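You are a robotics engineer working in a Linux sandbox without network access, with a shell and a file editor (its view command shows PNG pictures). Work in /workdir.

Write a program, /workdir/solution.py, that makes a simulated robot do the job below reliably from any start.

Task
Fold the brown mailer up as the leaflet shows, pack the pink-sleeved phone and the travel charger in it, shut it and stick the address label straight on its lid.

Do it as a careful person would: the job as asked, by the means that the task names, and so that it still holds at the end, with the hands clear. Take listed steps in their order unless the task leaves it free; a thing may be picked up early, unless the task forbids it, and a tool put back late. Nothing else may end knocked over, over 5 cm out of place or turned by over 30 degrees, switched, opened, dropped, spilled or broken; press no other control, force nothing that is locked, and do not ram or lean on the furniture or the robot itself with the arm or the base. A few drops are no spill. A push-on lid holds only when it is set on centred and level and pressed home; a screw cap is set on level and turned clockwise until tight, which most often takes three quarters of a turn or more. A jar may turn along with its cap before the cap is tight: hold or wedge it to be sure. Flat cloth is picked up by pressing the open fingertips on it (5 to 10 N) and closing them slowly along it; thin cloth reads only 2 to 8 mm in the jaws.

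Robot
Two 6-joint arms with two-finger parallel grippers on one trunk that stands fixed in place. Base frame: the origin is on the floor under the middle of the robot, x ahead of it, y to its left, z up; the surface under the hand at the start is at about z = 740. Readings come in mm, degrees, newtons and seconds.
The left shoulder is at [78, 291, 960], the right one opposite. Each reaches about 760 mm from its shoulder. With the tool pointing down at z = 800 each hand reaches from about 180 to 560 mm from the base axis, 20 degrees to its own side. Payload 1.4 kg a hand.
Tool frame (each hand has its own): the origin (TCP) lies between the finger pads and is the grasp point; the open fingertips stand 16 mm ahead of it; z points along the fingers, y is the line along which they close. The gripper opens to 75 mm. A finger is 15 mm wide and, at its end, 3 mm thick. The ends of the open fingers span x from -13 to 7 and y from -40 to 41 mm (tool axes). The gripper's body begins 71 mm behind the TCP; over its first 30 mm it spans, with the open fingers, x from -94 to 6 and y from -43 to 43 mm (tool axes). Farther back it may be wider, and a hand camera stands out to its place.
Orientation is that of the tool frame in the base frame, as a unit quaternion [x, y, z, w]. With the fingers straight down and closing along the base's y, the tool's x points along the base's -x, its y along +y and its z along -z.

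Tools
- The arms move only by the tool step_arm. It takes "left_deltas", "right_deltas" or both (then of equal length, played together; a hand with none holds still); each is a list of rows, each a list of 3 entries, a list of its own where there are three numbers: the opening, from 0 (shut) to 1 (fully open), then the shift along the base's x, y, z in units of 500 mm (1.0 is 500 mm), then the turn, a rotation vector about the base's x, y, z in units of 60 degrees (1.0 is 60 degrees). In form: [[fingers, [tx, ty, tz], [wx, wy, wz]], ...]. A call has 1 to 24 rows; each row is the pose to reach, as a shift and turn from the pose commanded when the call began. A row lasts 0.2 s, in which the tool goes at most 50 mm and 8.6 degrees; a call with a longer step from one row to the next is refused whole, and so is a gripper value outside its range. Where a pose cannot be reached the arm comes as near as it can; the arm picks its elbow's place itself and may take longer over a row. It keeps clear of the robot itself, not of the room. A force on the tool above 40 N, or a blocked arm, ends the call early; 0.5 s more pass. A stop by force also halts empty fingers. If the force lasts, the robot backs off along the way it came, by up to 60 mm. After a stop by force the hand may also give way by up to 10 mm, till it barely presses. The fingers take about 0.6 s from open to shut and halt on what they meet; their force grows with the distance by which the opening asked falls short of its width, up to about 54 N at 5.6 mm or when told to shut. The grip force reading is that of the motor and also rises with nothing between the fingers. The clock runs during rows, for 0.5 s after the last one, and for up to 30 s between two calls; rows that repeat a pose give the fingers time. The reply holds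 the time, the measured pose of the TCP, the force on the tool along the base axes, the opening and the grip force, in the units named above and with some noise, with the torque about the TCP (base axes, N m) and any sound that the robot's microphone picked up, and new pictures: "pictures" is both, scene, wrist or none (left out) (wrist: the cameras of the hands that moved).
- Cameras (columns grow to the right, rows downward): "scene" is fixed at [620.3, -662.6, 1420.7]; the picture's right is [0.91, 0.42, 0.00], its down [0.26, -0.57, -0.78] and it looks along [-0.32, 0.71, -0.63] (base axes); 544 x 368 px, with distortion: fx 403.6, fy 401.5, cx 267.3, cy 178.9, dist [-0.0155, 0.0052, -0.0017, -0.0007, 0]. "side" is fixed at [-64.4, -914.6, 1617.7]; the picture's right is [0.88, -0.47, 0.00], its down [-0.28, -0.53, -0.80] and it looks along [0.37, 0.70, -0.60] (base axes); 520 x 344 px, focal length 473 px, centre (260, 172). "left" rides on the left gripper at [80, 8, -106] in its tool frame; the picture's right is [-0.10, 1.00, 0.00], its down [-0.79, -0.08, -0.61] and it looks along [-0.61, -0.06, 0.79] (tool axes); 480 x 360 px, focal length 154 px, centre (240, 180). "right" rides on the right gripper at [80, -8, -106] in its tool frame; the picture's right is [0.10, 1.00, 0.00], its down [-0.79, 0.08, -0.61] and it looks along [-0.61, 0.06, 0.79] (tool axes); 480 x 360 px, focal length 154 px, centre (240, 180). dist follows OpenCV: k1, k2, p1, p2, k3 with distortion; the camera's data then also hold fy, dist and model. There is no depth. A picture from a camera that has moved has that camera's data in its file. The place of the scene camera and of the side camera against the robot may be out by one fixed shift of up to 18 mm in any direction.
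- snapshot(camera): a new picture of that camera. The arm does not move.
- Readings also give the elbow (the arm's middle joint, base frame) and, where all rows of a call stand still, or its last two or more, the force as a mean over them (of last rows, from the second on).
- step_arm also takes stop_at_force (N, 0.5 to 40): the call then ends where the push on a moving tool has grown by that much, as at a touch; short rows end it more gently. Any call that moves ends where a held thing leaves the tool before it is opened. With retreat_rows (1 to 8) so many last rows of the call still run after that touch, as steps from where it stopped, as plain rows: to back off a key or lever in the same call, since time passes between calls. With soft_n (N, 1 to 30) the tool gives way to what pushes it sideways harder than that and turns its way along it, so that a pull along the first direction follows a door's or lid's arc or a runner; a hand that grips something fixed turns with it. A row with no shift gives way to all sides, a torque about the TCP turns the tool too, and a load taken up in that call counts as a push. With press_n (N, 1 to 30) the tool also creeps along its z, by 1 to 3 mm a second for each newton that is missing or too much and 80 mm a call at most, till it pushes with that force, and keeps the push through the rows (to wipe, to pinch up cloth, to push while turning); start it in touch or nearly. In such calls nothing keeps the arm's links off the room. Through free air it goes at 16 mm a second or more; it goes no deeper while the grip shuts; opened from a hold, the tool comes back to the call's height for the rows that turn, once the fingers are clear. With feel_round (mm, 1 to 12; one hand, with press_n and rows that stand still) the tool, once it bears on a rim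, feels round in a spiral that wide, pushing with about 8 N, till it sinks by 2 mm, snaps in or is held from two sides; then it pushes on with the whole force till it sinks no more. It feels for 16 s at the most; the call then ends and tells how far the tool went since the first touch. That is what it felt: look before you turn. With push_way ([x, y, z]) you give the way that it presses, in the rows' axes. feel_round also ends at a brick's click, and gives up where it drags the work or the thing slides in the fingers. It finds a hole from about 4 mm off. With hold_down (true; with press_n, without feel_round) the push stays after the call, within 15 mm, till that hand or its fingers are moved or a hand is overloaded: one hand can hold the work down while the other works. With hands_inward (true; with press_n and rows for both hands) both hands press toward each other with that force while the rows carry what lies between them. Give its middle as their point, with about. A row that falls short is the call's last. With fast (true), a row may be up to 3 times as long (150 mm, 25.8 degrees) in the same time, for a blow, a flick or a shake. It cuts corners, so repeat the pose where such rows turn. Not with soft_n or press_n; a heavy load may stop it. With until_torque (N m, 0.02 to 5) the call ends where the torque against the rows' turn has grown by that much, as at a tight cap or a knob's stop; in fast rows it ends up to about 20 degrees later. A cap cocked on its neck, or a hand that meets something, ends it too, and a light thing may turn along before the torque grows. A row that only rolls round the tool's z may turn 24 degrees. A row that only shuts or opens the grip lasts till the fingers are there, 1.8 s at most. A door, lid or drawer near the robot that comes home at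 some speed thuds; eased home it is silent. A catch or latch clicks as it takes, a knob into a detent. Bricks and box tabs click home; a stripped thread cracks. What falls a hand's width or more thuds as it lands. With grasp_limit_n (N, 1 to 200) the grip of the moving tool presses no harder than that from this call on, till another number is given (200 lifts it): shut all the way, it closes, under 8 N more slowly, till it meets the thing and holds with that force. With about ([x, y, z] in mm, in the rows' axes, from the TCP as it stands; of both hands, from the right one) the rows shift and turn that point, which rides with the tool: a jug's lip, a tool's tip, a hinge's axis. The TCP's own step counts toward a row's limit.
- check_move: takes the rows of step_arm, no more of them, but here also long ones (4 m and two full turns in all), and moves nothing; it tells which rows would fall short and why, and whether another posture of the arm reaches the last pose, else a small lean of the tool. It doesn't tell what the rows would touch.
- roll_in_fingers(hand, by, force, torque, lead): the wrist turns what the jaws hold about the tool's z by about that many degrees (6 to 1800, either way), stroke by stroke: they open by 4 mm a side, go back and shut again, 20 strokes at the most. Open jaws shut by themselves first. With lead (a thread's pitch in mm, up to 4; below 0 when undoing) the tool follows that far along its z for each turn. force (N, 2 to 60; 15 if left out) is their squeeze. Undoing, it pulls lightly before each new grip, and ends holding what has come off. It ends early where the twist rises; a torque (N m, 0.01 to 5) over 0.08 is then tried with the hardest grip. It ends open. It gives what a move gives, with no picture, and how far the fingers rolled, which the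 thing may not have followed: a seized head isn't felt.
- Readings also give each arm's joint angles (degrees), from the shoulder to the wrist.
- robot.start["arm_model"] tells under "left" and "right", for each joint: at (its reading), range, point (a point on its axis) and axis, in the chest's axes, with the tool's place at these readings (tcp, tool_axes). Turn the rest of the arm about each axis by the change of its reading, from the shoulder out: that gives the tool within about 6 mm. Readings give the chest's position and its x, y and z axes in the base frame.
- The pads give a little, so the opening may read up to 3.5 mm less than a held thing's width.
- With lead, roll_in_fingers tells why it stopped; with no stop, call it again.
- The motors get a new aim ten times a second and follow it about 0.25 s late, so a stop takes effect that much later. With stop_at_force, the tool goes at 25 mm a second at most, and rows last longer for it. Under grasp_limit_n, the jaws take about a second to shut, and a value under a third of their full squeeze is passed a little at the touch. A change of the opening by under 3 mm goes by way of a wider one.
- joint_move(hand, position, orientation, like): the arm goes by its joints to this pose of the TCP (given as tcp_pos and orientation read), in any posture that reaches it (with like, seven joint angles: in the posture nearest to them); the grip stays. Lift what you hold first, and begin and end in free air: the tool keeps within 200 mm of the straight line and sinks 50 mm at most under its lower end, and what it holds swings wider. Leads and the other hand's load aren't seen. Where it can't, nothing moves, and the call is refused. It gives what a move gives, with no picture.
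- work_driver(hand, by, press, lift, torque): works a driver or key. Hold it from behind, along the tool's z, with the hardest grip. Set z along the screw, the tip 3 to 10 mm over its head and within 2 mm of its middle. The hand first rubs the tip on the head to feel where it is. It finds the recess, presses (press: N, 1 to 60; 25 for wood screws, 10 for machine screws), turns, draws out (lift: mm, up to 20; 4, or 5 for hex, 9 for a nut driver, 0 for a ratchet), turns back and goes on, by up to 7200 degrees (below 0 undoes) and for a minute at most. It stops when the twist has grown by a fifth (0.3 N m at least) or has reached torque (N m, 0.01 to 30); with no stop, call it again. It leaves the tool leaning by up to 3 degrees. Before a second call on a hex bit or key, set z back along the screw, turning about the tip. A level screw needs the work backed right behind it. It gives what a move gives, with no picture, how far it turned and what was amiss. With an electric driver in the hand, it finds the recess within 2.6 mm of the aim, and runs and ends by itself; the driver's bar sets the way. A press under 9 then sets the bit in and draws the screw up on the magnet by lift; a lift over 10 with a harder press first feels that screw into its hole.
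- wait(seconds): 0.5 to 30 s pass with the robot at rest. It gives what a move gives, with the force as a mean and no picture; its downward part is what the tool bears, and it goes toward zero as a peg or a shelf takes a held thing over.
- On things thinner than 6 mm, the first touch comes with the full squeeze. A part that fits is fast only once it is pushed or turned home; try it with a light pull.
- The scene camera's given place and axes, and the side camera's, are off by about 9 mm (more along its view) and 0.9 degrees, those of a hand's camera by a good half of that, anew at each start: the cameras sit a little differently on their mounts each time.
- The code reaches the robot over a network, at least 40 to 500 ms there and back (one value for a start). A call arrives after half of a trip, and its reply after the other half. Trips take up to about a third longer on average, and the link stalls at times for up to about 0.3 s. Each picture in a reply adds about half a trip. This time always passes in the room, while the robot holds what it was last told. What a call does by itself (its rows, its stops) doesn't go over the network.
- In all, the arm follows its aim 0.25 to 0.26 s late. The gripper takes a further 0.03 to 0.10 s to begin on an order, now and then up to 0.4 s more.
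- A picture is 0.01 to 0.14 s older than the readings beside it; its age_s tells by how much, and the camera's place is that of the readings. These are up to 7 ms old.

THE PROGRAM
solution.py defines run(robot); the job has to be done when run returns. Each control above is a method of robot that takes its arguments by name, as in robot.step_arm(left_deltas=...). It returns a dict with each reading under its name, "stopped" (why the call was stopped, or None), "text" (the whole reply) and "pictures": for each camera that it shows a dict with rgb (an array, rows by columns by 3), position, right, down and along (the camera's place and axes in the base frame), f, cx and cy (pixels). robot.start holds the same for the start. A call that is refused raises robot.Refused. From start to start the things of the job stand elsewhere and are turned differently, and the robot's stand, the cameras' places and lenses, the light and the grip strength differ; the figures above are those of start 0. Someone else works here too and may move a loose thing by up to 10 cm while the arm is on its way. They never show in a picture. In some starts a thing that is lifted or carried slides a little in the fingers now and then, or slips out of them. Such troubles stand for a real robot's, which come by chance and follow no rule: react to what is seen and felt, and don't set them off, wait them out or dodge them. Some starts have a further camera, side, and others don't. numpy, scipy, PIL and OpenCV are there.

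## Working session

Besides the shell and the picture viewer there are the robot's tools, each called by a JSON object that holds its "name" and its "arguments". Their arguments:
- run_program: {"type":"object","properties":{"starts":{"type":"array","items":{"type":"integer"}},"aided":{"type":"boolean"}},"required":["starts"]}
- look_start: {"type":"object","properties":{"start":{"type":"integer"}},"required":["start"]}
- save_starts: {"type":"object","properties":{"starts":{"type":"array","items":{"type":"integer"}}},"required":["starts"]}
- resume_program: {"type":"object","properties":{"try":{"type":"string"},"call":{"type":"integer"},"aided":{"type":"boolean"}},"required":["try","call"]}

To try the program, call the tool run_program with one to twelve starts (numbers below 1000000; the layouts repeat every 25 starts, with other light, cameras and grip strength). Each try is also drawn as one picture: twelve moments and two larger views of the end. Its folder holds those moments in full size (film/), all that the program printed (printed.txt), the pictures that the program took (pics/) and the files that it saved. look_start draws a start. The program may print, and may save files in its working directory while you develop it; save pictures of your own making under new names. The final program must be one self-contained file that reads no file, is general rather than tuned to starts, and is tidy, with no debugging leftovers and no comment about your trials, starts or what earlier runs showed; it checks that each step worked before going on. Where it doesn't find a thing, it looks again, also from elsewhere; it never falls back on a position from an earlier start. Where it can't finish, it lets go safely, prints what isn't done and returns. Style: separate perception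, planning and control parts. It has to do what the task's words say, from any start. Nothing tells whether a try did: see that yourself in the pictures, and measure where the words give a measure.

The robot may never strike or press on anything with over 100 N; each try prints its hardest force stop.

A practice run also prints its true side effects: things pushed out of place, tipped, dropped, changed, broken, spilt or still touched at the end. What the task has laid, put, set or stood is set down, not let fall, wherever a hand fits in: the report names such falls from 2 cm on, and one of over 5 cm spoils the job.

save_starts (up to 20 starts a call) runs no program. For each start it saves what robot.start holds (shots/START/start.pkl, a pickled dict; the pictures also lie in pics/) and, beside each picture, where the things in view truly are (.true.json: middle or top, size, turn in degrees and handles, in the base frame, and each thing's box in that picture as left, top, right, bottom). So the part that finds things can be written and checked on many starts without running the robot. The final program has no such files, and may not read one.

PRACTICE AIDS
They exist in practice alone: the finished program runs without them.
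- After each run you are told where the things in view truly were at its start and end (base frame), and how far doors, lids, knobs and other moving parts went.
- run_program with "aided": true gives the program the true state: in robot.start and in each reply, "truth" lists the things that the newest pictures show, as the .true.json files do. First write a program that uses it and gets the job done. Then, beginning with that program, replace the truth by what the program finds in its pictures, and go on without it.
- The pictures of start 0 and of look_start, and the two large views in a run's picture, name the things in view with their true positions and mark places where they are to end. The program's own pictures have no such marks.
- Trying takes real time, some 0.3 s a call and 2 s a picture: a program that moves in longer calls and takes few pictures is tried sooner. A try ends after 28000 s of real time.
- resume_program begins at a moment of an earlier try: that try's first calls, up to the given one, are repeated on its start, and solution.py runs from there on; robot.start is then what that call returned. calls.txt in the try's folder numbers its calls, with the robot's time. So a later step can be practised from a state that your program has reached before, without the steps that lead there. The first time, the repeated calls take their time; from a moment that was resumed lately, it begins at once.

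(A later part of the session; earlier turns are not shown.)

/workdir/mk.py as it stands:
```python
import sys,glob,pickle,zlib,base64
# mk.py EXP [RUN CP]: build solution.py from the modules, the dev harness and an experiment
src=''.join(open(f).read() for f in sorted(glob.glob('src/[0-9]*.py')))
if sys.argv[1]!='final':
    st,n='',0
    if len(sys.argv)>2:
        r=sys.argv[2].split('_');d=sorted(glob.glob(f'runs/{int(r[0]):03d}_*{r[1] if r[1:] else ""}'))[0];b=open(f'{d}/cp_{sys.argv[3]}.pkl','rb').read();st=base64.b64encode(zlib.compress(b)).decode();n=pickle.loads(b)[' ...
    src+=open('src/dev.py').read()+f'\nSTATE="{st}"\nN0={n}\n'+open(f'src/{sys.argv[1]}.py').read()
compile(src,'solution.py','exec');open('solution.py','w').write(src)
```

```bash
cd /workdir && cat src/50_bench.py; sed -n 1,230p src/55_moves.py
```

```text
# ============================================================================ the bench

class Bench:
    """What is known about the things, how to find them, and how to get a hand about among them."""

    def __init__(self, robot):
        self.rig = Rig(robot)
        self.mailer = Mailer((400, 0, FACING_ROBOT))
        self.things = {}
        self.table = self.feeder = self.scene_pose = None

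    def at(self, side, *where, gap=None, step=FAST, push=(0, 0, 0), **turns):
        """A stop for the hand on this side, given in the mailer's frame (see stance)."""
        pose = self.mailer.pose
        force = pose[:3, :3] @ (side * push[0], push[1], push[2])
        return Stop(pose @ stance(side, *where, **turns), gap, step, force)

    def router(self, side, gap=None):
        hand, other = self.rig[SIDE_HAND[side]], self.rig[SIDE_HAND[-side]]
        slabs = [Slab(frame, PANELS[name].outline, CARD) for name, frame in self.mailer.frames().items()]
        if self.feeder is not None:
            slabs.append(block(self.feeder @ shift(0, -12, 0), FEEDER_SIZE[0], FEEDER_SIZE[1] + 24, FEEDER_SIZE[2]))
        return Router(hand, other, slabs, max(hand.gap, gap or 0), rz(FACING_ROBOT)[:3, :3] * (side, 1, 1))

    def travel(self, side, stop, *then, **options):
        """Bring a hand to a stop through free air, round whatever is in the way, and on through further stops."""
        router = self.router(side, stop.gap)
        way = [stop._replace(pose=pose) for pose in router.route(stop.pose)]
        if router.lack > 3: print('   tight route', side, round(router.lack)) #dev
        self.rig.move({SIDE_HAND[side]: way + list(then)}, **options)

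    def leeway(self, side, poses):
        """Degrees that the joints have to spare in these fingertip poses; less if the robot's stand is near."""
        hand = self.rig[SIDE_HAND[side]]
        q, least = hand.plan, np.inf
        for pose in poses:
            q, miss = hand.arm.reach(pose, q)
            if miss > 1:
                return -np.inf
            centres, radii = balls(hand.arm, q, 0)
            least = min(least, np.abs(q - hand.arm.limits).min(), np.min(ROBOT_STAND.distance(centres) - radii) + 8)
        return least

    def park(self, *sides):
        """Bring hands to where they are out of the way and see the mailer."""
        for side in sides:
            pose = on_table(400, np.clip(self.mailer.place[1], -60, 170), FACING_ROBOT) @ stance(side, 210, -40, 150, 10, 5, 10)
            if np.abs(difference(pose, self.rig[SIDE_HAND[side]].goal)).max() > 20:
                self.travel(side, Stop(pose))

    def back_off(self):
        """After trouble: let go of the card, draw both hands back and give the motors a fresh aim."""
        for hand in self.rig.hands.values():
            here = Stop(hand.pose, None, BRISK)
            free = here._replace(gap=max(hand.gap, 26))
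            for stops in ([here, free, free], [backed(free, 30)], [raised(backed(free, 30), 50)]):
                with suppress(Trouble):
                    self.rig.move({hand.name: stops})
        for name in HANDS:
            self.rig.anchor(name)

    def lookouts(self, side):
        """Views of one hand's half of the table from one place after another."""
        for x, out, pitch in LOOKOUTS:
            self.travel(side, Stop(on_table(x, 0, FACING_ROBOT) @ stance(side, out, 0, 240, 0, pitch), OPEN))
            yield self.rig.look(SIDE_HAND[side])

    def search(self, kind, views=()):
        """Find the phone, the charger or the label in these views, or else from the lookouts."""
        side = 1 if kind is LABEL else -1
        for view in chain(views, self.lookouts(side), self.lookouts(-side)):
            fit = find_thing(view, kind)
            if fit:
                self.things[kind] = fit.model
                print('   found', kind.name, fit.model.place, fit.inliers, round(fit.score, 2)) #dev
                return fit.model
        raise Trouble(f"the {kind.name} is nowhere to be seen")

    def search_mailer(self):
        """Find the mailer wherever it lies: with the fixed camera, or else from the lookouts."""
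        scene = self.rig.look("scene")
        if self.scene_pose is not None:
            scene.pose, scene.slack = self.scene_pose, scene.slack / 10
        for view in chain([scene], self.lookouts(-1), self.lookouts(1)):
            fit = find_mailer(view, self.mailer)
            if fit:
                self.mailer = fit.model
                print('   found mailer', view.name, fit.model.place, fit.inliers) #dev
                return
        raise Trouble("the mailer is nowhere to be seen")

    def inspect(self, *choices):
        """Look at the mailer from both sides: where it lies, and which of each list of folds it shows."""
        for _ in range(3):
            self.park(-1, 1)
            views = [self.rig.look(name) for name in HANDS]
            fit = read_mailer(views, self.mailer, choices)
            tell_fit(self, fit) #dev
            if fit.inliers > 90 and fit.share > 0.7:
                self.mailer = fit.model
                return views
            self.search_mailer()
        raise Trouble("the mailer does not look as it should")

    def note_feeder(self, label):
        self.feeder = on_table(*label.place) @ shift(0, FEEDER_BEHIND, 0)

    def survey(self):
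        """Find the things, learn each arm's errors from its views of the flat blank, and map the table."""
        x, out, pitch = LOOKOUTS[0]
        self.rig.move({name: Stop(on_table(x, 0, FACING_ROBOT) @ stance(side, out, 0, 240, 0, pitch), OPEN)
                       for side, name in SIDE_HAND.items()})
        for _ in range(3):
            self.search_mailer()
            views = self.calibrate(1) + self.calibrate(-1)
            self.centre_on_arms(views)
            high = [next(self.lookouts(side)) for side in SIDE_HAND]
            fits = [Fit([view], self.mailer, (10, 10, 3)) for view in high]
            print('   check', [(f.model.place - self.mailer.place, f.inliers) for f in fits]) #dev
            if all(fit.inliers > 80 and np.abs(fit.model.place - self.mailer.place).max() < 5 for fit in fits):
                break
        else:
            raise Trouble("the arms' views of the blank do not agree")
        self.note_feeder(self.search(LABEL, high[1:]))
        goods = [self.search(kind, high[:1]) for kind in (PHONE, CHARGER)]
        scene = self.rig.look("scene")
        if align(scene, self.mailer) is not None:
            self.scene_pose = scene.pose
            views.append(scene)
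        self.table = Table(views + high, self.mailer, goods)

    def calibrate(self, side):
        """Learn one arm's errors from its views of the flat blank; returns those views."""
        hand, sightings = self.rig[SIDE_HAND[side]], []

        def sight(view):
            covariance = align(view, self.mailer) if view.name == hand.name else None
            if covariance is not None:
                sightings.append((view.q, view.read, view, covariance))
            return view

        overviews = map(sight, self.lookouts(side))
        if self.feeder is None:
            self.note_feeder(self.search(LABEL, overviews))
        else:
            next(overviews)
        middle = on_table(400, np.clip(work_line(self.feeder), -40, 50), FACING_ROBOT)
        for where in CALIBRATION_STANCES:
            self.travel(side, Stop(middle @ stance(side, *where), OPEN))
            sight(self.rig.look(hand.name))
        views = [view for _, _, view, _ in sightings]
        if len(views) >= 5:
            misses = hand.arm.calibrate(sightings, find_fingertips(views))
            hand.goal = hand.arm.tip(hand.plan)
            print('   misses', misses, hand.arm.errors) #dev
        self.travel(side, Stop(on_table(340, 0, FACING_ROBOT) @ stance(side, 210, 0, 240, 0, 14)))
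        return views

    def centre_on_arms(self, views):
        """Shift all that is known so that the arms, not the fixed camera, stand where they are said to."""
        offset = np.mean([hand.arm.errors[6:8] for hand in self.rig.hands.values()], axis=0)
        back = shift(*-offset, 0)
        self.mailer.place[:2] -= offset
        self.feeder = back @ self.feeder
        for hand in self.rig.hands.values():
            hand.arm.set_errors(hand.arm.errors - np.r_[np.zeros(6), offset, np.zeros(10)])
            hand.goal = back @ hand.goal
        for view in views:
            view.pose = back @ view.pose


# ============================================================================ the moves

class Moves(Bench):
    """The single moves by which the hands work on the things."""

    def hold(self, side, u, v, force=15.0, turns=(0, 10, 25), gap=0):
        """Press the blank down with the shut fingers."""
        self.travel(side, self.at(side, u, v, 90, *turns, gap=gap), self.at(side, u, v, 10, *turns, step=BRISK),
                    self.at(side, u, v, CARD, *turns, step=SLOW, push=(0, 0, -force)))

    def lift_off(self, side, height=90.0):
        hand = self.rig[SIDE_HAND[side]]
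        here = hand.pose
        self.rig.move({hand.name: [Stop(here, None, BRISK), Stop(shift(0, 0, height) @ here, None, BRISK)]})

    def shove(self, cage, places):
        """Lead the flat blank through these places between the shut fingertips of both hands."""
        seats = dict(zip(SIDE_HAND, cage))
        places = [places[0]] + [p for a, b in zip(places, places[1:])
                                for p in np.linspace(a, b, int(np.linalg.norm((b - a) * (1, 1, 3.2)) / 8) + 2)[1:]]

        def stop(side, place, out=0.0, rise=0.0, step=SLOW, push=(0, 0, 0)):
            return Stop(shift(0, 0, rise) @ seat_pose(side, place, seats[side], out), 0, step, push)

        def caging(side, place, before):
            tip, last, other = (seat_pose(s, p, seats[s])[:3, 3] for s, p in ((side, place), (side, before), (-side, place)))
            return stop(side, place, step=30, push=1.5 * unit(other - tip) + 1.2 * unit(tip - last) - (0, 0, 2))

        def both(stops):
            self.rig.move({name: stops(side) for side, name in SIDE_HAND.items()})

        for side in seats:
            self.travel(side, stop(side, places[0], 12, 60, FAST), stop(side, places[0], 12, 7, BRISK))
        self.rig.settle(*HANDS)
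        both(lambda side: stop(side, places[0], 12, 0, 3, (0, 0, -2)))
        tell(self, 'down', *HANDS)
        both(lambda side: caging(side, places[0], places[0])._replace(step=3))
        tell(self, 'caged', *HANDS)
        both(lambda side: [caging(side, place, before) for before, place in zip(places, places[1:])])
        self.mailer.place = np.array([*places[-1][:2], wrap(places[-1][2])])
        tell(self, 'slid', *HANDS)
        for _ in range(2):
            lagging = [hand for hand in self.rig.hands.values() if np.linalg.norm(hand.place - hand.goal[:3, 3]) > 7]
            if lagging:
                self.rig.move({hand.name: Stop(hand.goal, 0, SLOW, (*np.clip(hand.force[:2], -4, 4), -1.5)) for hand in lagging})
                tell(self, 'more', *HANDS)
        both(lambda side: [stop(side, places[-1], 6), stop(side, places[-1], 8, 50, BRISK)])

    def scoop(self, side, edge, angle, push, lift, turns, finger):
        """Lift a flat flap by pressing a finger's pad against its edge; it stays part of the way up."""
        hand = self.rig[SIDE_HAND[side]]

        def stop(fold, out, rise=0.0, **more):
            return self.at(side, *edge.point(fold, out, -rise), *turns(fold), gap=2 * abs(finger), finger=finger, **more)

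        def bearing(fold, share, step):
            return stop(fold, -0.5, -0.5, step=step, push=edge.force(fold, push, lift * share))

        self.travel(side, stop(0, 7, 50), stop(0, 7, 6, step=BRISK))
        self.rig.settle(hand.name)
        self.rig.move({hand.name: stop(0, 7, -0.5, step=3, push=(0, 0, -3))})
        self.rig.move({hand.name: [stop(0, -0.5, -0.5, step=2.5, push=edge.force(0, 3, -2.5)),
                                   stop(0, -0.5, -0.5, step=4, push=edge.force(0, push, -2.5))]})
        tell(self, 'edge', hand.name)
        self.rig.move({hand.name: [bearing(a, min(1, a / 8), 4) for a in np.linspace(1, angle, 24)]})
        tell(self, 'lifted', hand.name)
        if np.linalg.norm(hand.place - hand.goal[:3, 3]) > 14:
            self.lift_off(side, 30)
            return False
        rest = rest_angle(angle)
        self.rig.move({hand.name: [bearing(a, (a - rest) / (angle - rest), BRISK) for a in sweep(angle, rest)]
                       + [stop(rest, 0, step=BRISK), stop(rest, 15, step=BRISK)]})
        return True

    def crank(self, side, wall, angle):
        """Take a raised ear between the fingers and turn its wall up by it."""
        name, sense = SIDE_HAND[side], 1 if wall == "back" else -1
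        ear, lean = (wall + "_ear", 1), 40
        x, first = (-20, -14) if wall == "back" else (30, 14)
        rim, grip = Swing(ear, x, 52, ear), Swing(ear, x, 38, wall, {ear: 90 - lean})
        axis, v = np.array([sind(lean), 0, cosd(lean)]), grip.point(0)[1]

        def stop(point, gap, fold=0, step=SLOW, push=(0, 0, 0)):
            turns = turns_of(rx(sense * fold) @ ry(lean) @ rx(first))
            return self.at(side, *point, *turns, gap=gap, finger=max(gap, CARD) / 2, step=step, push=push)

        self.rig.move({name: [stop((158, v, 30), 24, step=FAST), stop((155, v, 6), 24, step=BRISK), stop((139, v, 6), 24)]
                       + [stop(rim.point(a) - depth * axis, 24, push=rim.force(a, 0.5, lift))
                          for a, depth, lift in ((22, 11, 0.5), (35, 12, 1.2), (48, 14, 1.2))]})
        tell(self, 'in', name)
        self.rig.move({name: [stop(grip.point(0), 0)] * 2})
        tell(self, 'pinch', name)
        self.rig.move({name: [stop(grip.point(a), 0, a, 8) for a in sweep(0, angle, 6)]})
        tell(self, 'crank', name)
        rest = rest_angle(angle)
        self.rig.move({name: [stop(grip.point(a), 0, a, BRISK) for a in sweep(angle, rest)]
                       + [stop(grip.point(rest), 24, rest, 3), stop(grip.point(rest, 25, 12), 24, rest, 10)]})

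    def flatten(self, side, wall, fold):
        """Press back down the ear by which a wall was raised."""
        ear, sense = (wall + "_ear", 1), 1 if wall == "back" else -1
        spot = Swing(ear, -sense * 14, 42, ear, {wall: fold})

        def stop(fold, above, push=0.0, step=BRISK):
            return self.at(side, *spot.point(fold, 0, -CARD - above), 0, 10, 15, gap=0, step=step, push=(0, 0, -push))

        self.rig.move({SIDE_HAND[side]: [stop(30, 25, step=FAST), stop(26, 0), stop(12, 0, 1.5, SLOW), stop(-3, 0, 3, SLOW),
                                         stop(-3, 0, 3), stop(10, 10), stop(10, 50, step=FAST)]})

    def push_round(self, side, contact, start, end, force, limit, inward=0.0):
        """Push a raised flap on round its crease with the shut fingers, then let it spring back.

        contact(angle) gives the edge that the fingers reach past, by how much, and the hand's turns.
        The force follows what the flap needs, up to the limit. Returns the angle reached.
        """
        hand = self.rig[SIDE_HAND[side]]

        def stop(fold, push=0.0, step=10):
            edge, depth, turns = contact(fold)
            frame, point = edge.frame(fold), edge.behind(fold, turns, depth)
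            way, axis = frame[:3, 2], -stance(1, 0, 0, 0, *turns)[:3, 2]
            grip = -inward * max(0, way @ axis) * unit(axis - way * (way @ axis))
            return self.at(side, *point, *turns, gap=0, step=step, push=push * (way + grip))

        grid = np.arange(start - 10, 186.0)
        track = np.array([stop(a).pose[:3, 3] for a in grid])
        aim = reached = start
        for _ in range(20):
            last, aim = aim, min(end, max(aim, reached + (18 if reached < 100 else 12)))
            self.rig.move({hand.name: [stop(a, force * min(1, (a - start) / (8 + 0.8 * start)))
                                       for a in sweep(last, aim, 7)[1 if aim > last else 0:]]})
            gaps = np.linalg.norm(track - hand.place, axis=1)
            reached = grid[gaps.argmin()]
            lag = (hand.goal[:3, 3] - hand.place) @ unit(stop(aim, 1).push)
            tell(self, 'round %.0f/%.0f ff %.1f lag %.0f' % (reached, aim, force, lag), hand.name)
            if gaps.min() > 22 or lag < -22:
                raise Trouble("the finger left its way round the crease")
            if reached >= end - 3 or (force >= limit and aim - reached > 6):
                break
            force = min(limit, force * (1 + np.clip((aim - reached) / 40, -0.2, 0.4 if reached > 130 else 0.2)))
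        rest = rest_angle(reached)
        self.rig.move({hand.name: [stop(a, force * max(0, (a - rest) / (reached - rest)) ** 2, BRISK)
                                   for a in sweep(reached, rest - 8)]})
        return reached

    def tip_up(self, side, wall, angle, rest):
        """Start the flat front or back wall on its way by one of its ears."""
        ear = (wall + "_ear", 1)
        edge = Swing(ear, 24 if wall == "front" else -24, 52, ear)
        if self.mailer.folds[ear[0], side] < 12 and not any(
                self.scoop(side, edge, 36, 7, 1.3, lambda a: (0, 5, 8), 22) for _ in range(3)):
            raise Trouble(f"the ear of the {wall} wall slips off the finger")
        self.crank(side, wall, angle)
        self.flatten(side, wall, rest)
        self.mailer.folds.update({wall: rest, (ear[0], side): 0})

    def raise_front(self, side):
        """Fold the front wall so far over that it springs back upright, while the other hand holds the base."""
        name, folds = SIDE_HAND[side], self.mailer.folds
        edge, turns = Swing("front", -48, WALL, "front"), (90, 35, -25)

        def behind(fold, depth, clear=0.0, step=8, push=0.0):
            return self.at(side, *edge.behind(fold, turns, depth, clear), *turns, gap=0, step=step, push=(0, push, 0))

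        self.hold(-side, 70, 25, 25, (90, 35, -5))
        if folds["front"] < 9:
            self.tip_up(side, "front", 42, 15)
        self.travel(side, self.at(side, 48, -135, 60, *turns, gap=0))
        if folds["front"] < 22:
            u, v, z = edge.behind(13, turns, 10)
            self.rig.move({name: [self.at(side, u, v - 10, z, *turns, step=BRISK), behind(13, 10, 0, SLOW, 2)]})
            self.push_round(side, lambda a: (edge, 10, turns), 13, 52, 4.3, 5, 1.5)
            folds["front"] = 24
        start = folds["front"] - 2
        self.rig.move({name: [behind(start, 10, 8), behind(start, 18, 6), behind(start, 18)]})
        self.push_round(side, lambda a: (edge, np.interp(a, (70, 110), (18, 8)), turns), start, 158, 5, 16, 1.0)
        folds.update({"front": 85, ("front_ear", -1): -14, ("front_ear", 1): -14})
        self.lift_off(side)
        self.park(side)
        self.lift_off(-side)

    def raise_back(self, side):
        """Fold the back wall, first by the edge of a wing and then by its own, till it springs back upright."""
        name, folds = SIDE_HAND[side], self.mailer.folds
        wing, wing_turns = Swing(("wing", 1), -78, 48, "back"), (0, 10, 55)
        wall, wall_turns = Swing("back", 78, 47, "back"), (0, -12, 55)
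        holding = False
        if folds["back"] < 30:
            self.hold(-side, 50, 10, 25, (90, 35, 0))
            holding = True
        if folds["back"] < 12:
            self.tip_up(side, "back", 60, 24)
        if folds["back"] < 55:
            u, v, z = wing.behind(max(14, folds["back"] - 10), wing_turns, 14, 4)
            self.travel(side, self.at(side, 175, v - 30, z + 30, *wing_turns, gap=0),
                        self.at(side, 155, v, z, *wing_turns, step=BRISK), self.at(side, u, v, z, *wing_turns, step=10))
        if holding:
            self.push_round(side, lambda a: (wing, 14, wing_turns), 14, 80, 2.2, 3)
            folds["back"] = 40
            self.lift_off(-side)
        self.hold(-side, 150, 20, 28, (0, 10, 25))
        if folds["back"] < 55:
            self.push_round(side, lambda a: (wing, 14, wing_turns), folds["back"] - 6, 130, 1.8, 3)
            self.rig.move({name: self.at(side, *wing.behind(55, wing_turns, -10), *wing_turns, step=BRISK)})
            folds["back"] = 66
        u, v, z = wall.behind(55, wall_turns, 0)
        self.travel(side, self.at(side, 140, v + 15, z + 25, *wall_turns, gap=0, step=BRISK), self.at(side, u, v, z, *wall_turns, step=10))
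        self.push_round(side, lambda a: (wall, 0, wall_turns), 60, 156, 4.5, 16)
        self.rig.move({name: self.at(side, 150, 95, 90, *wall_turns, step=BRISK)})
        folds.update({"back": 85, ("back_ear", -1): -7, ("back_ear", 1): -7})
        self.park(side)
        self.lift_off(-side)

    def carry(self, side, place):
        """Take the raised front wall between the fingers and slide the mailer to a new place."""
        name, grip = SIDE_HAND[side], Swing("front", -45, WALL - 12, "front")
        fold = self.mailer.folds["front"]
        u, v, z = grip.point(fold, 0, -CARD / 2)

        def stop(rise, gap, step):
            return self.at(side, u, v, z + rise, 90, 15, 0, gap=gap, step=step)

        self.travel(side, stop(45, 30, FAST), stop(0, 30, BRISK))
        self.rig.move({name: [stop(0, 0, SLOW)] * 2})
        tell(self, 'pinch', name)
        start, stops = self.mailer.place.copy(), []
        for share in np.linspace(0, 1, 6)[1:]:
            self.mailer.place[:] = start + share * (np.array(place) - start)
```

```bash
cd /workdir && sed -n 230,520p src/55_moves.py; python3 mk.py x31
```

```text
            self.mailer.place[:] = start + share * (np.array(place) - start)
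            stops.append(stop(0, 0, 10))
        self.rig.move({name: stops})
        self.rig.move({name: [stop(0, 30, SLOW)] * 3 + [stop(50, 30, BRISK)]})

    def fold_ear(self, side, wall, angle=168):
        """Push an ear round with the shut fingers, so far that it springs back to a right angle."""
        ear, folds = (wall + "_ear", 1), {wall: 89}
        start = self.mailer.folds[ear[0], side]
        edge, depth = (Swing(ear, 46, 39, ear, folds), 20) if wall == "front" else (Swing(ear, -42, 42, ear, folds), 18)

        def stop(fold, push=0.0, step=10, depth=depth, clear=0.0):
            turns = (90, np.interp(fold, (60, 120), (25, 33)), 0) if wall == "front" else (-30, 45, np.interp(fold, (60, 120), (48, 25)))
            return self.at(side, *edge.behind(fold, turns, depth, clear), *turns, gap=0, step=step,
                           push=edge.force(fold, 0, push))

        name = SIDE_HAND[side]
        self.clamp(-side, wall)
        self.travel(side, stop(start - 10, 0, FAST, -50, 3), stop(start - 10, 0, BRISK, clear=3))
        tell(self, 'behind', name)
        for lo, hi in ((start, 45), (45, 110), (110, angle)):
            self.rig.move({name: [stop(a, 1.4) for a in sweep(lo, hi)]})
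            tell(self, 'ear%d' % hi, name)
        rest = rest_angle(angle)
        self.rig.move({name: [stop(a, 0, BRISK) for a in sweep(angle, rest - 10, 15)] + [raised(stop(rest - 10, 0, FAST), 45)]})
        self.mailer.folds[ear[0], side] = rest
        self.park(side)
        self.let_go(-side, 34 if wall == "front" else 60)

    def clamp(self, side, wall, force=8.0):
        """Hold the front wall, or the back wall with the lid above it, upright and press the mailer down."""
        name = SIDE_HAND[side]
        grip, lean, gap = ((Swing("front", -72, WALL - 11, wall), 38, 34) if wall == "front"
                           else (Swing("tuck", 68, TUCK - 14, wall), 52, OPEN))

        def stop(fold, rise, gap, step, push=0.0):
            return raised(self.at(side, *grip.point(fold, 0, -CARD / 2), 90, lean, 0, gap=gap, step=step,
                                  push=(0, 0, -push)), rise)

        fold = self.mailer.folds[wall]
        self.travel(side, backed(stop(fold, 10, gap, FAST), 40), stop(fold, 0, gap, BRISK))
        self.rig.move({name: [stop(89, 0, 12, SLOW)] + [stop(89, 0, 0, SLOW)] * 2})
        self.rig.move({name: stop(89, 0, 0, SLOW, force)})
        tell(self, 'clamped', name)

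    def let_go(self, side, gap=50, rise=0.0):
        hand = self.rig[SIDE_HAND[side]]
        here = Stop(hand.pose, None, BRISK)
        self.rig.move({hand.name: [here] + [here._replace(gap=gap)] * 3 + [raised(here, rise) if rise else backed(here, 40)]})

    def roll_side(self, side):
        """Raise a side flap, roll its inner panel over the ears and squeeze till its tabs are in the slots."""
        name, pitch, roll, x = SIDE_HAND[side], 28, 30, 25
        self.hold(-side, 48, -22, 25, (90, 24, -3))
        edge = Swing(("inner", 1), 3, INNER, ("outer", 1))
        if self.mailer.folds["outer", side] < 10 and not any(
                self.scoop(side, edge, 46, 4, 1.3, lambda a: (0, 12 + a / 4, 8), 22) for _ in range(3)):
            raise Trouble("the side flap slips off the finger")
        edge = Swing(("inner", 1), x, INNER + 2.5, ("outer", 1))
        turns = (0, pitch, roll)

        def under(fold, push=0.0, step=10, depth=None, clear=0.0):
            gap, depth = np.interp(fold, (25, 80), (0, OPEN)), depth or np.interp(fold, (20, 80), (20, 24))
            return self.at(side, *edge.behind(fold, turns, depth, clear), *turns, gap=gap, finger=-gap / 2, step=step,
                           push=edge.force(fold, push * np.interp(fold, (20, 70), (0.8, 0)), push))

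        def over(total, push, inward=0.0):
            spot = Swing(("inner", 1), x, np.interp(total, (90, 120), (38, 45)), ("outer", 1), side_folds(total))
            return self.at(side, *spot.point(90, 0, 1), 0, np.interp(total, (90, 185), (pitch, 24)), roll, gap=OPEN, finger=-OPEN / 2 - 1.5, step=8,
                           push=spot.force(90, 0, push) - (inward, 0, 0))

        def astride(total, rise=0.0, squeeze=0.0, push=(0, 0, 0), step=6):
            u, v, z = Swing(("inner", 1), x, 45, ("outer", 1), side_folds(total)).point(90)
            roll = np.interp(total, (185, 225, 255), (30, 0, -3))
            gap = (HALF_U + 2 - u) / cosd(roll) + max(0, -sind(roll)) * (WALL - z) + np.interp(total, (185, 225), (8, 0))
            gap = min(gap, OPEN)
            return self.at(side, u, v, z + rise, 0, np.interp(total, (185, 215), (24, 18)), roll, gap=gap - squeeze, finger=-gap / 2, step=step, push=push)

        rest = rest_angle(40)
        self.rig.move({name: [raised(under(rest - 3, 0, FAST, -5, 12), 5), under(rest - 3, 0, BRISK, clear=8), under(rest - 3)]})
        self.rig.move({name: [under(a, 1.3 * min(1, (a - rest) / 12)) for a in sweep(rest, 84, 8)]})
        tell(self, 'up', name)
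        self.rig.move({name: [over(t, 1.5, 0.2) for t in (95, 110, 125)]})
        tell(self, 'over', name)
        self.rig.move({name: [over(t, 1.6, 0.4) for t in (140, 155, 170, 185)]})
        tell(self, 'level', name)
        self.rig.move({name: [astride(t, push=(-0.5, 0, -f)) for t, f in ((195, 1.8), (205, 1.6), (215, 1.4), (225, 1.2))]})
        tell(self, 'astride', name)
        self.rig.move({name: [astride(t, push=(-0.5, 0, -f)) for t, f in ((235, 0.8), (245, 0.3), (252, 0))]})
        tell(self, 'near', name)

        def pinch(gap, force, step=SLOW):
            return self.at(side, EAR_U, -23, 23, 0, 19, -1, gap=gap, step=step, push=(0, 0, -force))

        self.rig.move({name: [pinch(14, -1, 8)] + [pinch(4, -1)] * 2})
        self.rig.move({name: [pinch(7, 16, BRISK)] + [pinch(gap, 16) for gap in np.linspace(7, 11, 18)]})
        tell(self, 'eased', name)
        self.let_go(side, 26, 70)
        self.mailer.folds.update({(crease, side): 90 for crease in ("outer", "top", "inner")})
        self.park(side)
        self.lift_off(-side)
        self.park(-side)

    def press_home(self, side):
        """Press on the top of a side wall, so that its tabs go all the way into their slots."""
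        hand = self.rig[SIDE_HAND[side]]

        def stop(above, force=0.0, step=SLOW):
            return self.at(side, HALF_U - 2, -8, WALL + CARD + above, 90, 5, -5, gap=0, step=step, push=(0, 0, -force))

        self.travel(side, stop(35, 0, FAST), stop(9, 0, BRISK))
        self.rig.settle(hand.name)
        self.rig.move({hand.name: stop(0, 5, 4)})
        tell(self, 'p5', hand.name)
        if hand.place[2] > hand.goal[2, 3] - 4:
            self.rig.move({hand.name: [stop(0, 18, 10)] * 2})
            tell(self, 'p18', hand.name)
        self.rig.move({hand.name: [stop(0, 0, BRISK), stop(45, 0, BRISK)]})

    def fold_wing(self, side, angle=168):
        """Push a wing round with the shut fingers, so far that it springs back to a right angle."""
        name, wing = SIDE_HAND[side], ("wing", 1)
        spot = Swing(wing, -66, 38, wing, {"back": 89})

        def stop(fold, push=0.0, step=10, out=0.0, clear=0.0):
            heading = np.interp(fold, (0, 50, 165), (92, 88, 20))
            flank = FINGER * abs(cosd(fold + heading - 90))
            return self.at(side, *spot.point(fold, out, flank + clear), heading, 60, 0, gap=0, step=step,
                           push=spot.force(fold, 0, push))

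        self.clamp(-side, "back", 5)
        self.travel(side, stop(0, 0, FAST, 40, 12), stop(0, 0, BRISK, 0, 12), stop(0, 0, BRISK))
        tell(self, 'behind', name)
        for lo, hi in ((0, 40), (40, 90), (90, 140), (140, angle)):
            self.rig.move({name: [stop(a, 2.8 * min(1, a / 10)) for a in sweep(lo, hi)]})
            tell(self, 'wing%d' % hi, name)
        rest = rest_angle(angle)
        self.rig.move({name: [stop(a, 2.8 * max(0, (a - rest) / (angle - rest)), BRISK) for a in sweep(angle, rest - 10, 15)]
                       + [stop(rest - 10, 0, FAST, 0, 35)]})
        self.mailer.folds["wing", side] = rest
        self.park(side)
        self.let_go(-side, 60)

    def crank_tuck(self, side, angle=78):
        """Take the tuck flap between the fingers and turn it forward."""
        name = SIDE_HAND[side]
        self.clamp(side, "back", 5)

        def stop(fold):
            grip = Swing("tuck", 68, TUCK - 14, "tuck", {"back": np.interp(fold, (0, 20), (89, 86))})
            turns = turns_of(rx(fold - np.interp(fold, (0, 20), (0, 3))) @ rz(90) @ rx(52))
            return self.at(side, *grip.point(fold, 0, -CARD / 2), *turns, gap=0, step=10, push=(0, 0, -1))

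        self.rig.move({name: [stop(a) for a in sweep(0, angle)]})
        tell(self, 'tuck', name)
        self.mailer.folds.update(back=86, lid=0, tuck=angle)

    def shut_lid(self, side):
        """Take the tuck flap over from the other hand, lead it inside the front wall and press the lid shut.

        This side's fingertip bears on the flap; the other hand joins in on the lid.
        """
        name, other = SIDE_HAND[side], SIDE_HAND[-side]
        first = self.mailer.folds["tuck"]

        def back(lid):
            return np.interp(lid, (0, 16), (86, 90))

        def on_tuck(lid, tuck, share, lid_share=None, clear=0.0, step=8):
            spot = Swing("tuck", 18, TUCK_SPOT, "tuck", {"back": back(lid), "lid": lid})
            slope = back(lid) + lid + tuck - 180
            lean = np.interp(slope, (-14, 75), (5, 55))
            turns = turns_of(rx(lean) @ rz(90) @ rx(np.interp(lean, (0, 55), (20, 10))))
            force = tuck_force(lid, tuck, lid_share or 0, share) * (0, lid_share is not None, 1)
            return self.at(side, *spot.point(tuck, 0, clear + 1), *turns, gap=0, step=step, push=spot.frame(tuck)[:3, :3] @ force)

        def on_lid(lid, push, clear=0.0, step=8):
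            spot = Swing("lid", 4, 38, "lid", {"back": back(lid)})
            return self.at(-side, *spot.point(lid, 0, 2.5 + clear), 90, 22, 0, gap=0, step=step, push=spot.force(lid, 0, push))

        self.travel(side, on_tuck(0, first, 0, clear=28, step=FAST), on_tuck(0, first, 0, clear=5, step=BRISK))
        self.rig.settle(name)
        self.rig.move({name: on_tuck(0, first, 0.65, 0.35, step=SLOW)})
        tell(self, 'on', name)
        self.let_go(-side, 28)
        self.rig.move({name: [on_tuck(lid, tuck, 1, 1) for lid, tuck in ((3, 84), (7, 90), (16, 96), (26, 98), (36, 99), (44, 100))]})
        tell(self, 'half', name)
        self.mailer.folds.update(back=90, lid=44, tuck=100)
        self.travel(-side, on_lid(44, 0, 35, FAST), on_lid(44, 0, 5, BRISK), on_lid(44, 2.5, 0, SLOW))
        tell(self, 'both', name, other)
        self.rig.move({name: [on_tuck(46, 108, 1), on_tuck(48, 115, 1)], other: [on_lid(46, 4.5), on_lid(48, 6)]})
        tell(self, 'bent', name, other)
        for lids in ((52, 56), (60, 63), (66, 68)):
            self.rig.move({name: [on_tuck(lid, 113, 0.8) for lid in lids], other: [on_lid(lid, 5.5) for lid in lids]})
            tell(self, 'in%d' % lids[1], name, other)
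        self.rig.move({name: [on_tuck(68, 100, 0), backed(on_tuck(68, 100, 0, step=BRISK), 35)]})
        tell(self, 'off', name, other, pic=name)
        self.rig.move({other: [on_lid(lid, 8) for lid in sweep(68, 88)]})
        tell(self, 'down', other)
        self.rig.move({other: [on_lid(92, 14)] * 2})
        tell(self, 'home', other)
        self.rig.move({other: [on_lid(90, 0, 0, BRISK), on_lid(90, 0, 40, BRISK)]})
        self.mailer.folds.update(lid=90, tuck=90)

    def pick(self, thing, grasp):
        """Take the phone or the charger with the left hand and lift it a little."""
        hand = self.rig["left"]

        def stop(rise, gap=None, step=BRISK):
            return Stop(shift(0, 0, rise) @ thing.pose @ grasp, gap, step)

        self.rig.move({hand.name: stop(24, OPEN)})
        self.rig.settle(hand.name)
        self.rig.move({hand.name: [stop(0, None, SLOW)] + [stop(0, 0)] * 3})
        tell(self, 'grip', 'left')
        self.rig.move({hand.name: stop(30)}, carrying=True)
        if abs(hand.gap - thing.kind.size[1]) > 6:
            raise Trouble(f"the {thing.kind.name} is not in the fingers")

    def put(self, thing, grasp, height):
        """Bring the held thing over from this height and set it down."""
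        hand = self.rig["left"]

        def stop(rise, step, force=0.0):
            return Stop(shift(0, 0, rise) @ thing.pose @ grasp, None, step, (0, 0, -force))

        self.rig.move({hand.name: raised(Stop(hand.goal, None, BRISK), max(0, TABLE_Z + height - hand.goal[2, 3]))}, carrying=True)
        self.travel(-1, stop(height - thing.foot - grasp[2, 3], 25), carrying=True)
        self.rig.settle(hand.name)
        self.rig.move({hand.name: stop(10, 8)}, carrying=True)
        tell(self, 'low', 'left')
        self.rig.move({hand.name: stop(0, 3, 2)}, carrying=True)
        tell(self, 'set', 'left')
        here = Stop(hand.pose, None, SLOW)
        self.rig.move({hand.name: [here] + [here._replace(gap=thing.kind.size[1] + 6)] * 3
                       + [raised(here, 25), raised(here._replace(step=BRISK), max(50, height - thing.foot))]})

    def peel_label(self, label, turns):
        """Pinch the label's free end, from below and above, and draw it off the feeder."""
        def stop(v, z, gap, step=2):
            return Stop(on_table(*label.place) @ label_stance(v, z, gap, *turns), gap, step)

        self.travel(1, stop(-58, 115, 50, FAST), stop(-41, 66, 50, BRISK))
        self.rig.settle("right")
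        self.rig.move({"right": [stop(-34, 64, 50), stop(-29, 67, 50), stop(-26, 73, 50), stop(-23, 79, 50), stop(-20, 84, 40)]})
        self.rig.move({"right": [stop(-20, 84, gap, SLOW) for gap in (32, 24, 16, 8, 0, 0)]})
        tell(self, 'shut', 'right')
        self.rig.move({"right": [stop(-20, 100, 0, 4), stop(-12, 125, 0, 4), stop(0, 160, 0, SLOW)]})

    def lay_label(self, turns, u=LABEL_U, v=0.0):
        """Let the label's far end touch the lid, roll the rest down, pin it with the other hand and slide out."""
        lean, free = 52, 62

        def stop(along, z, gap=0, step=3):
            return Stop(self.mailer.pose @ shift(u, v, LID_TOP) @ label_stance(along, z, gap, lean, *turns), gap, step)

        def pin(z, step, force=0.0):
            return self.at(-1, -LABEL_U, 26, LID_TOP + z, 90, 25, 0, gap=0, step=step, push=(0, 0, -force))

        self.travel(1, stop(-10, 74, 0, 20), stop(40 - free * sind(lean), free * cosd(lean) + 6, 0, SLOW))
        self.rig.settle("right")
        self.rig.move({"right": [stop(40 - free * cosd(a), free * sind(a)) for a in (38, 30, 22, 14, 9)] + [stop(-20, 6)]})
        tell(self, 'laid', 'right')
        self.travel(-1, pin(30, FAST), pin(5, BRISK), pin(0, SLOW, 5))
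        self.rig.move({"right": [stop(-20, 6, gap, SLOW) for gap in (5, 10, 16, 22)]})
        self.rig.move({"right": [stop(-48, 6, 22), stop(-70, 30, 22, 10)]})
        self.park(1)

    def wipe_label(self, u, v):
        """Stroke the label down with the shut fingers, lane by lane, from its middle toward its ends."""
        def stop(lane, along, rise=0.0, force=0.0, step=8):
            return self.at(-1, -u - lane, v + along, LID_TOP + rise, 90, 22, 0, gap=0, step=step, push=(0, 0, -force))

        stops = []
        for lane in (0, -22, 22):
            stops += [stop(lane, 34, 8), stop(lane, 34, 0, 4, SLOW), stop(lane, -34, 0, 4), stop(lane, -34, 8)]
        self.rig.move({"left": stops + [stop(22, -34, 50, 0, BRISK)]})

    def swing_box(self, angle):
        """Turn the shut mailer to the left by pushing on the right end of its front."""
        def stop(turned, clear=0.0, z=32.0, step=SLOW, force=0.0):
            frame = self.mailer.pose @ shift(-25, 0, 0) @ rz(turned) @ shift(25, 0, 0)
            return Stop(frame @ stance(1, 85, -HALF_V - 7 - clear, z, 60, 14), 0, step, frame[:3, 1] * force)

        self.travel(1, stop(0, 12, 100, FAST), stop(0, 12, step=BRISK))
        self.rig.move({"right": [stop(a, force=3) for a in sweep(0, angle, 5)] + [stop(angle, 12), stop(angle, 12, 100, BRISK)]})
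        self.mailer.place = np.array([*apply(self.mailer.pose @ shift(-25, 0, 0) @ rz(angle), (25, 0, 0))[:2], self.mailer.place[2] + angle])
```

{"name": "run_program", "arguments": {"starts": [7,3,12], "aided": true}}

```text
start 7: the program ran to its end; ended at 675 s after 271 calls; force stops 0; side effects: none; picture: runs/072_start7/film.png
truly, at the start (base frame, mm): brown mailer middle [478.0, 49.0, 741.0], turned 179.0 degrees; pink-sleeved phone middle [341.0, 196.0, 748.0], turned 43.0 degrees; brown mailer inside top [478.0, 45.0, 743.0], turned 179.0 degrees; travel charger middle [361.0, 309.0, 749.0], turned -6.0 degrees; address label middle [248.0, -292.0, 815.0], turned -61.0 degrees; brown mailer right lid wing middle [367.0, -120.0, 741.0], turned to 0.0 degrees (shut 90.0, open 0.0); brown mailer right back ear middle [357.0, -34.0, 741.0], turned to 0.0 degrees (shut 90.0, open 0.0); label feeder middle [286.0, -271.0, 777.0], turned -61.0 degrees; brown mailer right front ear middle [359.0, 135.0, 741.0], turned to -0.0 degrees (shut 90.0, open 0.0); brown mailer right wall top middle [318.0, 51.0, 741.0], turned to 0.0 degrees (shut 90.0, open 0.0); brown mailer lid middle [475.0, -121.0, 741.0], turned to -0.0 degrees (shut 90.0, open 0.0); brown mailer right inner wall middle [286.0, 51.0, 741.0], turned to 0.0 degrees (shut 90.0, open 0.0); brown mailer right outer wall middle [350.0, 51.0, 741.0], turned to -0.0 degrees (shut 90.0, open 0.0); brown mailer back wall middle [477.0, -37.0, 741.0], turned to -0.0 degrees (shut 90.0, open 0.0); brown mailer tuck flap middle [474.0, -201.0, 741.0], turned to -0.0 degrees (shut 90.0, open 0.0); brown mailer front wall middle [479.0, 134.0, 741.0], turned to 0.0 degrees (shut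 90.0, open 0.0)
truly, at the end (base frame, mm): brown mailer middle [409.0, 53.0, 741.0], turned -93.0 degrees; pink-sleeved phone middle [390.0, 453.0, 749.0], turned -136.0 degrees; brown mailer inside top [413.0, 53.0, 743.0], turned -93.0 degrees; travel charger middle [356.0, 540.0, 749.0], turned 43.0 degrees; address label middle [248.0, -292.0, 815.0], turned -61.0 degrees; brown mailer right lid wing middle [482.0, -59.0, 853.0], turned to -5.3 degrees (shut 90.0, open 0.0); brown mailer right inner wall middle [400.0, -138.0, 743.0], turned to 1.0 degrees (shut 90.0, open 0.0); brown mailer left lid wing middle [490.0, 158.0, 854.0], turned to 0.6 degrees (shut 90.0, open 0.0); brown mailer left inner wall middle [418.0, 245.0, 742.0], turned to -0.0 degrees (shut 90.0, open 0.0); brown mailer right wall top middle [402.0, -107.0, 742.0], turned to 0.9 degrees (shut 90.0, open 0.0); brown mailer left front ear middle [381.0, 151.0, 770.0], turned to 87.1 degrees (shut 90.0, open 0.0); brown mailer left wall top middle [417.0, 213.0, 742.0], turned to 1.0 degrees (shut 90.0, open 0.0); brown mailer right front ear middle [372.0, -41.0, 770.0], turned to 88.0 degrees (shut 90.0, open 0.0); label feeder middle [286.0, -271.0, 777.0], turned -61.0 degrees; brown mailer right outer wall middle [403.0, -74.0, 742.0], turned to 0.2 degrees (shut 90.0, open 0.0); brown mailer left outer wall middle [415.0, 180.0, 742.0], turned to 0.1 degrees (shut 90.0, open 0.0)
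truly, parts that move: brown mailer right lid wing turns from 90 (shut) to 0 (open) degrees: 0 at the start, -18.9 to 13.9 on the way, -5.3 at the end; brown mailer right back ear turns from 90 (shut) to 0 (open) degrees: 0 at the start, -24.4 to 50.5 on the way, -3 at the end; brown mailer right front ear turns from 90 (shut) to 0 (open) degrees: -0 at the start, -54.1 to 171.7 on the way, 88 at the end; brown mailer right wall top turns from 90 (shut) to 0 (open) degrees: 0 at the start, 0 to 2.2 on the way, 0.9 at the end; brown mailer lid turns from 90 (shut) to 0 (open) degrees: -0 at the start, -3.1 to 6.6 on the way, -0.3 at the end; brown mailer right inner wall turns from 90 (shut) to 0 (open) degrees: 0 at the start, 0 to 1.1 on the way, 1 at the end; brown mailer right outer wall turns from 90 (shut) to 0 (open) degrees: -0 at the start, -2.8 to 0.2 on the way, 0.2 at the end; brown mailer back wall turns from 90 (shut) to 0 (open) degrees: -0 at the start, -0 to 146.9 on the way, 80.1 at the end
Traceback run:2182 experiment:2190 steps:2172 fold_ears:2042 achieve:1946 Trouble('it did not work in 3 tries')
calls 271 real 863

start 3: the program ran to its end; ended at 709 s after 313 calls; force stops 0; side effects: none; picture: runs/072_start3/film.png
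truly, at the start (base frame, mm): brown mailer middle [405.0, 33.0, 741.0], turned -97.0 degrees; pink-sleeved phone middle [470.0, 474.0, 748.0], turned -42.0 degrees; brown mailer inside top [409.0, 33.0, 743.0], turned -97.0 degrees; travel charger middle [377.0, 301.0, 749.0], turned -147.0 degrees; address label middle [386.0, -332.0, 815.0], turned -116.0 degrees; label feeder middle [424.0, -351.0, 777.0], turned -116.0 degrees; brown mailer left front ear middle [336.0, 162.0, 741.0], turned to -0.0 degrees (shut 90.0, open 0.0); brown mailer left wall top middle [424.0, 192.0, 741.0], turned to 0.0 degrees (shut 90.0, open 0.0); brown mailer left outer wall middle [420.0, 160.0, 741.0], turned to -0.0 degrees (shut 90.0, open 0.0); brown mailer left inner wall middle [428.0, 224.0, 741.0], turned to 0.0 degrees (shut 90.0, open 0.0); brown mailer front wall middle [320.0, 44.0, 741.0], turned to 0.0 degrees (shut 90.0, open 0.0); brown mailer left back ear middle [503.0, 142.0, 741.0], turned to 0.0 degrees (shut 90.0, open 0.0); brown mailer right inner wall middle [382.0, -157.0, 741.0], turned to 0.0 degrees (shut 90.0, open 0.0); brown mailer back wall middle [490.0, 23.0, 741.0], turned to -0.0 degrees (shut 90.0, open 0.0); brown mailer right front ear middle [307.0, -76.0, 741.0], turned to -0.0 degrees (shut 90.0, open 0.0); brown mailer right wall top middle [386.0, -125.0, 741.0], turned to 0.0 degrees (shut 90.0, open 0.0)
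truly, at the end (base frame, mm): brown mailer middle [392.0, 50.0, 741.0], turned -85.0 degrees; pink-sleeved phone middle [470.0, 474.0, 748.0], turned -42.0 degrees; brown mailer inside top [396.0, 51.0, 743.0], turned -85.0 degrees; travel charger middle [429.0, 346.0, 749.0], turned -136.0 degrees; address label middle [386.0, -332.0, 815.0], turned -116.0 degrees; brown mailer left front ear middle [349.0, 142.0, 772.0], turned to 89.4 degrees (shut 90.0, open 0.0); brown mailer left inner wall middle [384.0, 141.0, 772.0], turned to 94.4 degrees (shut 90.0, open 0.0); brown mailer left outer wall middle [383.0, 148.0, 771.0], turned to 89.5 degrees (shut 90.0, open 0.0); brown mailer left wall top middle [383.0, 145.0, 800.0], turned to 84.9 degrees (shut 90.0, open 0.0); brown mailer tuck flap middle [470.0, 57.0, 933.0], turned to 0.2 degrees (shut 90.0, open 0.0); brown mailer left back ear middle [418.0, 148.0, 772.0], turned to 89.4 degrees (shut 90.0, open 0.0); brown mailer front wall middle [333.0, 45.0, 770.0], turned to 83.9 degrees (shut 90.0, open 0.0); brown mailer lid middle [461.0, 57.0, 854.0], turned to -0.3 degrees (shut 90.0, open 0.0); brown mailer right lid wing middle [453.0, -44.0, 857.0], turned to 53.9 degrees (shut 90.0, open 0.0); brown mailer back wall middle [452.0, 56.0, 770.0], turned to 83.6 degrees (shut 90.0, open 0.0); brown mailer left lid wing middle [451.0, 164.0, 855.0], turned to 0.4 degrees (shut 90.0, open 0.0)
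truly, parts that move: brown mailer left front ear turns from 90 (shut) to 0 (open) degrees: -0 at the start, -50.3 to 172 on the way, 89.4 at the end; brown mailer left wall top turns from 90 (shut) to 0 (open) degrees: 0 at the start, 0 to 98.4 on the way, 84.9 at the end; brown mailer left outer wall turns from 90 (shut) to 0 (open) degrees: -0 at the start, -0.2 to 90.4 on the way, 89.5 at the end; brown mailer left inner wall turns from 90 (shut) to 0 (open) degrees: 0 at the start, 0 to 111.5 on the way, 94.4 at the end; brown mailer front wall turns from 90 (shut) to 0 (open) degrees: 0 at the start, 0 to 153 on the way, 83.9 at the end; brown mailer left back ear turns from 90 (shut) to 0 (open) degrees: 0 at the start, -25.1 to 172 on the way, 89.4 at the end; brown mailer right inner wall turns from 90 (shut) to 0 (open) degrees: 0 at the start, 0 to 1.3 on the way, 0.9 at the end; brown mailer back wall turns from 90 (shut) to 0 (open) degrees: -0 at the start, -0 to 146.7 on the way, 83.6 at the end
trying again: the side flap slips off the finger
Traceback run:2182 experiment:2190 steps:2172 fold_sides:2053 achieve:1942 back_off:1286 anchor:884 call:2114 call:67 _answer:53 Refused('it found no way there; nothing moved')
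calls 313 real 950

start 12: the program ran to its end; ended at 1074 s after 467 calls; force stops 1, the hardest at 40 N; side effects: none; picture: runs/072_start12/film.png
truly, at the start (base frame, mm): brown mailer middle [508.0, -56.0, 741.0], turned 87.0 degrees; pink-sleeved phone middle [363.0, 241.0, 748.0], turned 168.0 degrees; brown mailer inside top [504.0, -56.0, 743.0], turned 87.0 degrees; travel charger middle [424.0, 139.0, 749.0], turned 139.0 degrees; address label middle [352.0, -476.0, 815.0], turned -102.0 degrees; brown mailer left lid wing middle [333.0, -156.0, 741.0], turned to 0.0 degrees (shut 90.0, open 0.0); brown mailer left back ear middle [419.0, -172.0, 741.0], turned to 0.0 degrees (shut 90.0, open 0.0); brown mailer lid middle [339.0, -48.0, 741.0], turned to -0.0 degrees (shut 90.0, open 0.0); brown mailer right lid wing middle [343.0, 60.0, 741.0], turned to 0.0 degrees (shut 90.0, open 0.0); brown mailer back wall middle [423.0, -52.0, 741.0], turned to -0.0 degrees (shut 90.0, open 0.0); brown mailer left outer wall middle [502.0, -183.0, 741.0], turned to -0.0 degrees (shut 90.0, open 0.0); brown mailer left wall top middle [501.0, -216.0, 741.0], turned to 0.0 degrees (shut 90.0, open 0.0); brown mailer left inner wall middle [499.0, -247.0, 741.0], turned to 0.0 degrees (shut 90.0, open 0.0); brown mailer tuck flap middle [259.0, -44.0, 741.0], turned to -0.0 degrees (shut 90.0, open 0.0); brown mailer right back ear middle [430.0, 68.0, 741.0], turned to 0.0 degrees (shut 90.0, open 0.0); brown mailer right wall top middle [516.0, 104.0, 741.0], turned to 0.0 degrees (shut 90.0, open 0.0)
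truly, at the end (base frame, mm): brown mailer middle [419.0, -15.0, 741.0], turned -71.0 degrees; pink-sleeved phone middle [432.0, 334.0, 749.0], turned -136.0 degrees; brown mailer inside top [422.0, -14.0, 743.0], turned -71.0 degrees; travel charger middle [367.0, 395.0, 749.0], turned -136.0 degrees; address label middle [352.0, -476.0, 815.0], turned -102.0 degrees; brown mailer left lid wing middle [450.0, 110.0, 855.0], turned to -0.9 degrees (shut 90.0, open 0.0); brown mailer right lid wing middle [511.0, -97.0, 856.0], turned to 22.5 degrees (shut 90.0, open 0.0); brown mailer right wall top middle [449.0, -105.0, 800.0], turned to 86.4 degrees (shut 90.0, open 0.0); brown mailer left wall top middle [388.0, 75.0, 800.0], turned to 85.1 degrees (shut 90.0, open 0.0); brown mailer right front ear middle [420.0, -115.0, 769.0], turned to 89.5 degrees (shut 90.0, open 0.0); brown mailer tuck flap middle [494.0, 10.0, 933.0], turned to 0.1 degrees (shut 90.0, open 0.0); brown mailer right outer wall middle [450.0, -109.0, 771.0], turned to 89.5 degrees (shut 90.0, open 0.0); brown mailer right inner wall middle [448.0, -102.0, 771.0], turned to 92.9 degrees (shut 90.0, open 0.0); brown mailer left outer wall middle [387.0, 78.0, 771.0], turned to 89.5 degrees (shut 90.0, open 0.0); brown mailer left back ear middle [421.0, 86.0, 771.0], turned to 89.5 degrees (shut 90.0, open 0.0); brown mailer left inner wall middle [390.0, 71.0, 772.0], turned to 94.2 degrees (shut 90.0, open 0.0)
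truly, parts that move: brown mailer left lid wing turns from 90 (shut) to 0 (open) degrees: 0 at the start, -1.4 to 0.7 on the way, -0.9 at the end; brown mailer left back ear turns from 90 (shut) to 0 (open) degrees: 0 at the start, -24.7 to 172 on the way, 89.5 at the end; brown mailer lid turns from 90 (shut) to 0 (open) degrees: -0 at the start, -3.5 to 6.5 on the way, -1.4 at the end; brown mailer right lid wing turns from 90 (shut) to 0 (open) degrees: 0 at the start, -10.3 to 29.3 on the way, 22.5 at the end; brown mailer back wall turns from 90 (shut) to 0 (open) degrees: -0 at the start, -0 to 146.5 on the way, 84.5 at the end; brown mailer left outer wall turns from 90 (shut) to 0 (open) degrees: -0 at the start, -0.2 to 90.4 on the way, 89.5 at the end; brown mailer left wall top turns from 90 (shut) to 0 (open) degrees: 0 at the start, 0 to 98.7 on the way, 85.1 at the end; brown mailer left inner wall turns from 90 (shut) to 0 (open) degrees: 0 at the start, 0 to 111.3 on the way, 94.2 at the end
trying again: stopped in row 3 (left hand): the force on the tool passed its limit at 40 N (the readings are from after the stop); the commanded pose is now the measured one
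trying again: the phone is not in the fingers
Traceback run:2182 experiment:2190 steps:2172 pack:2059 transfer:2008 Trouble('the phone could not be moved')
calls 467 real 1306
```

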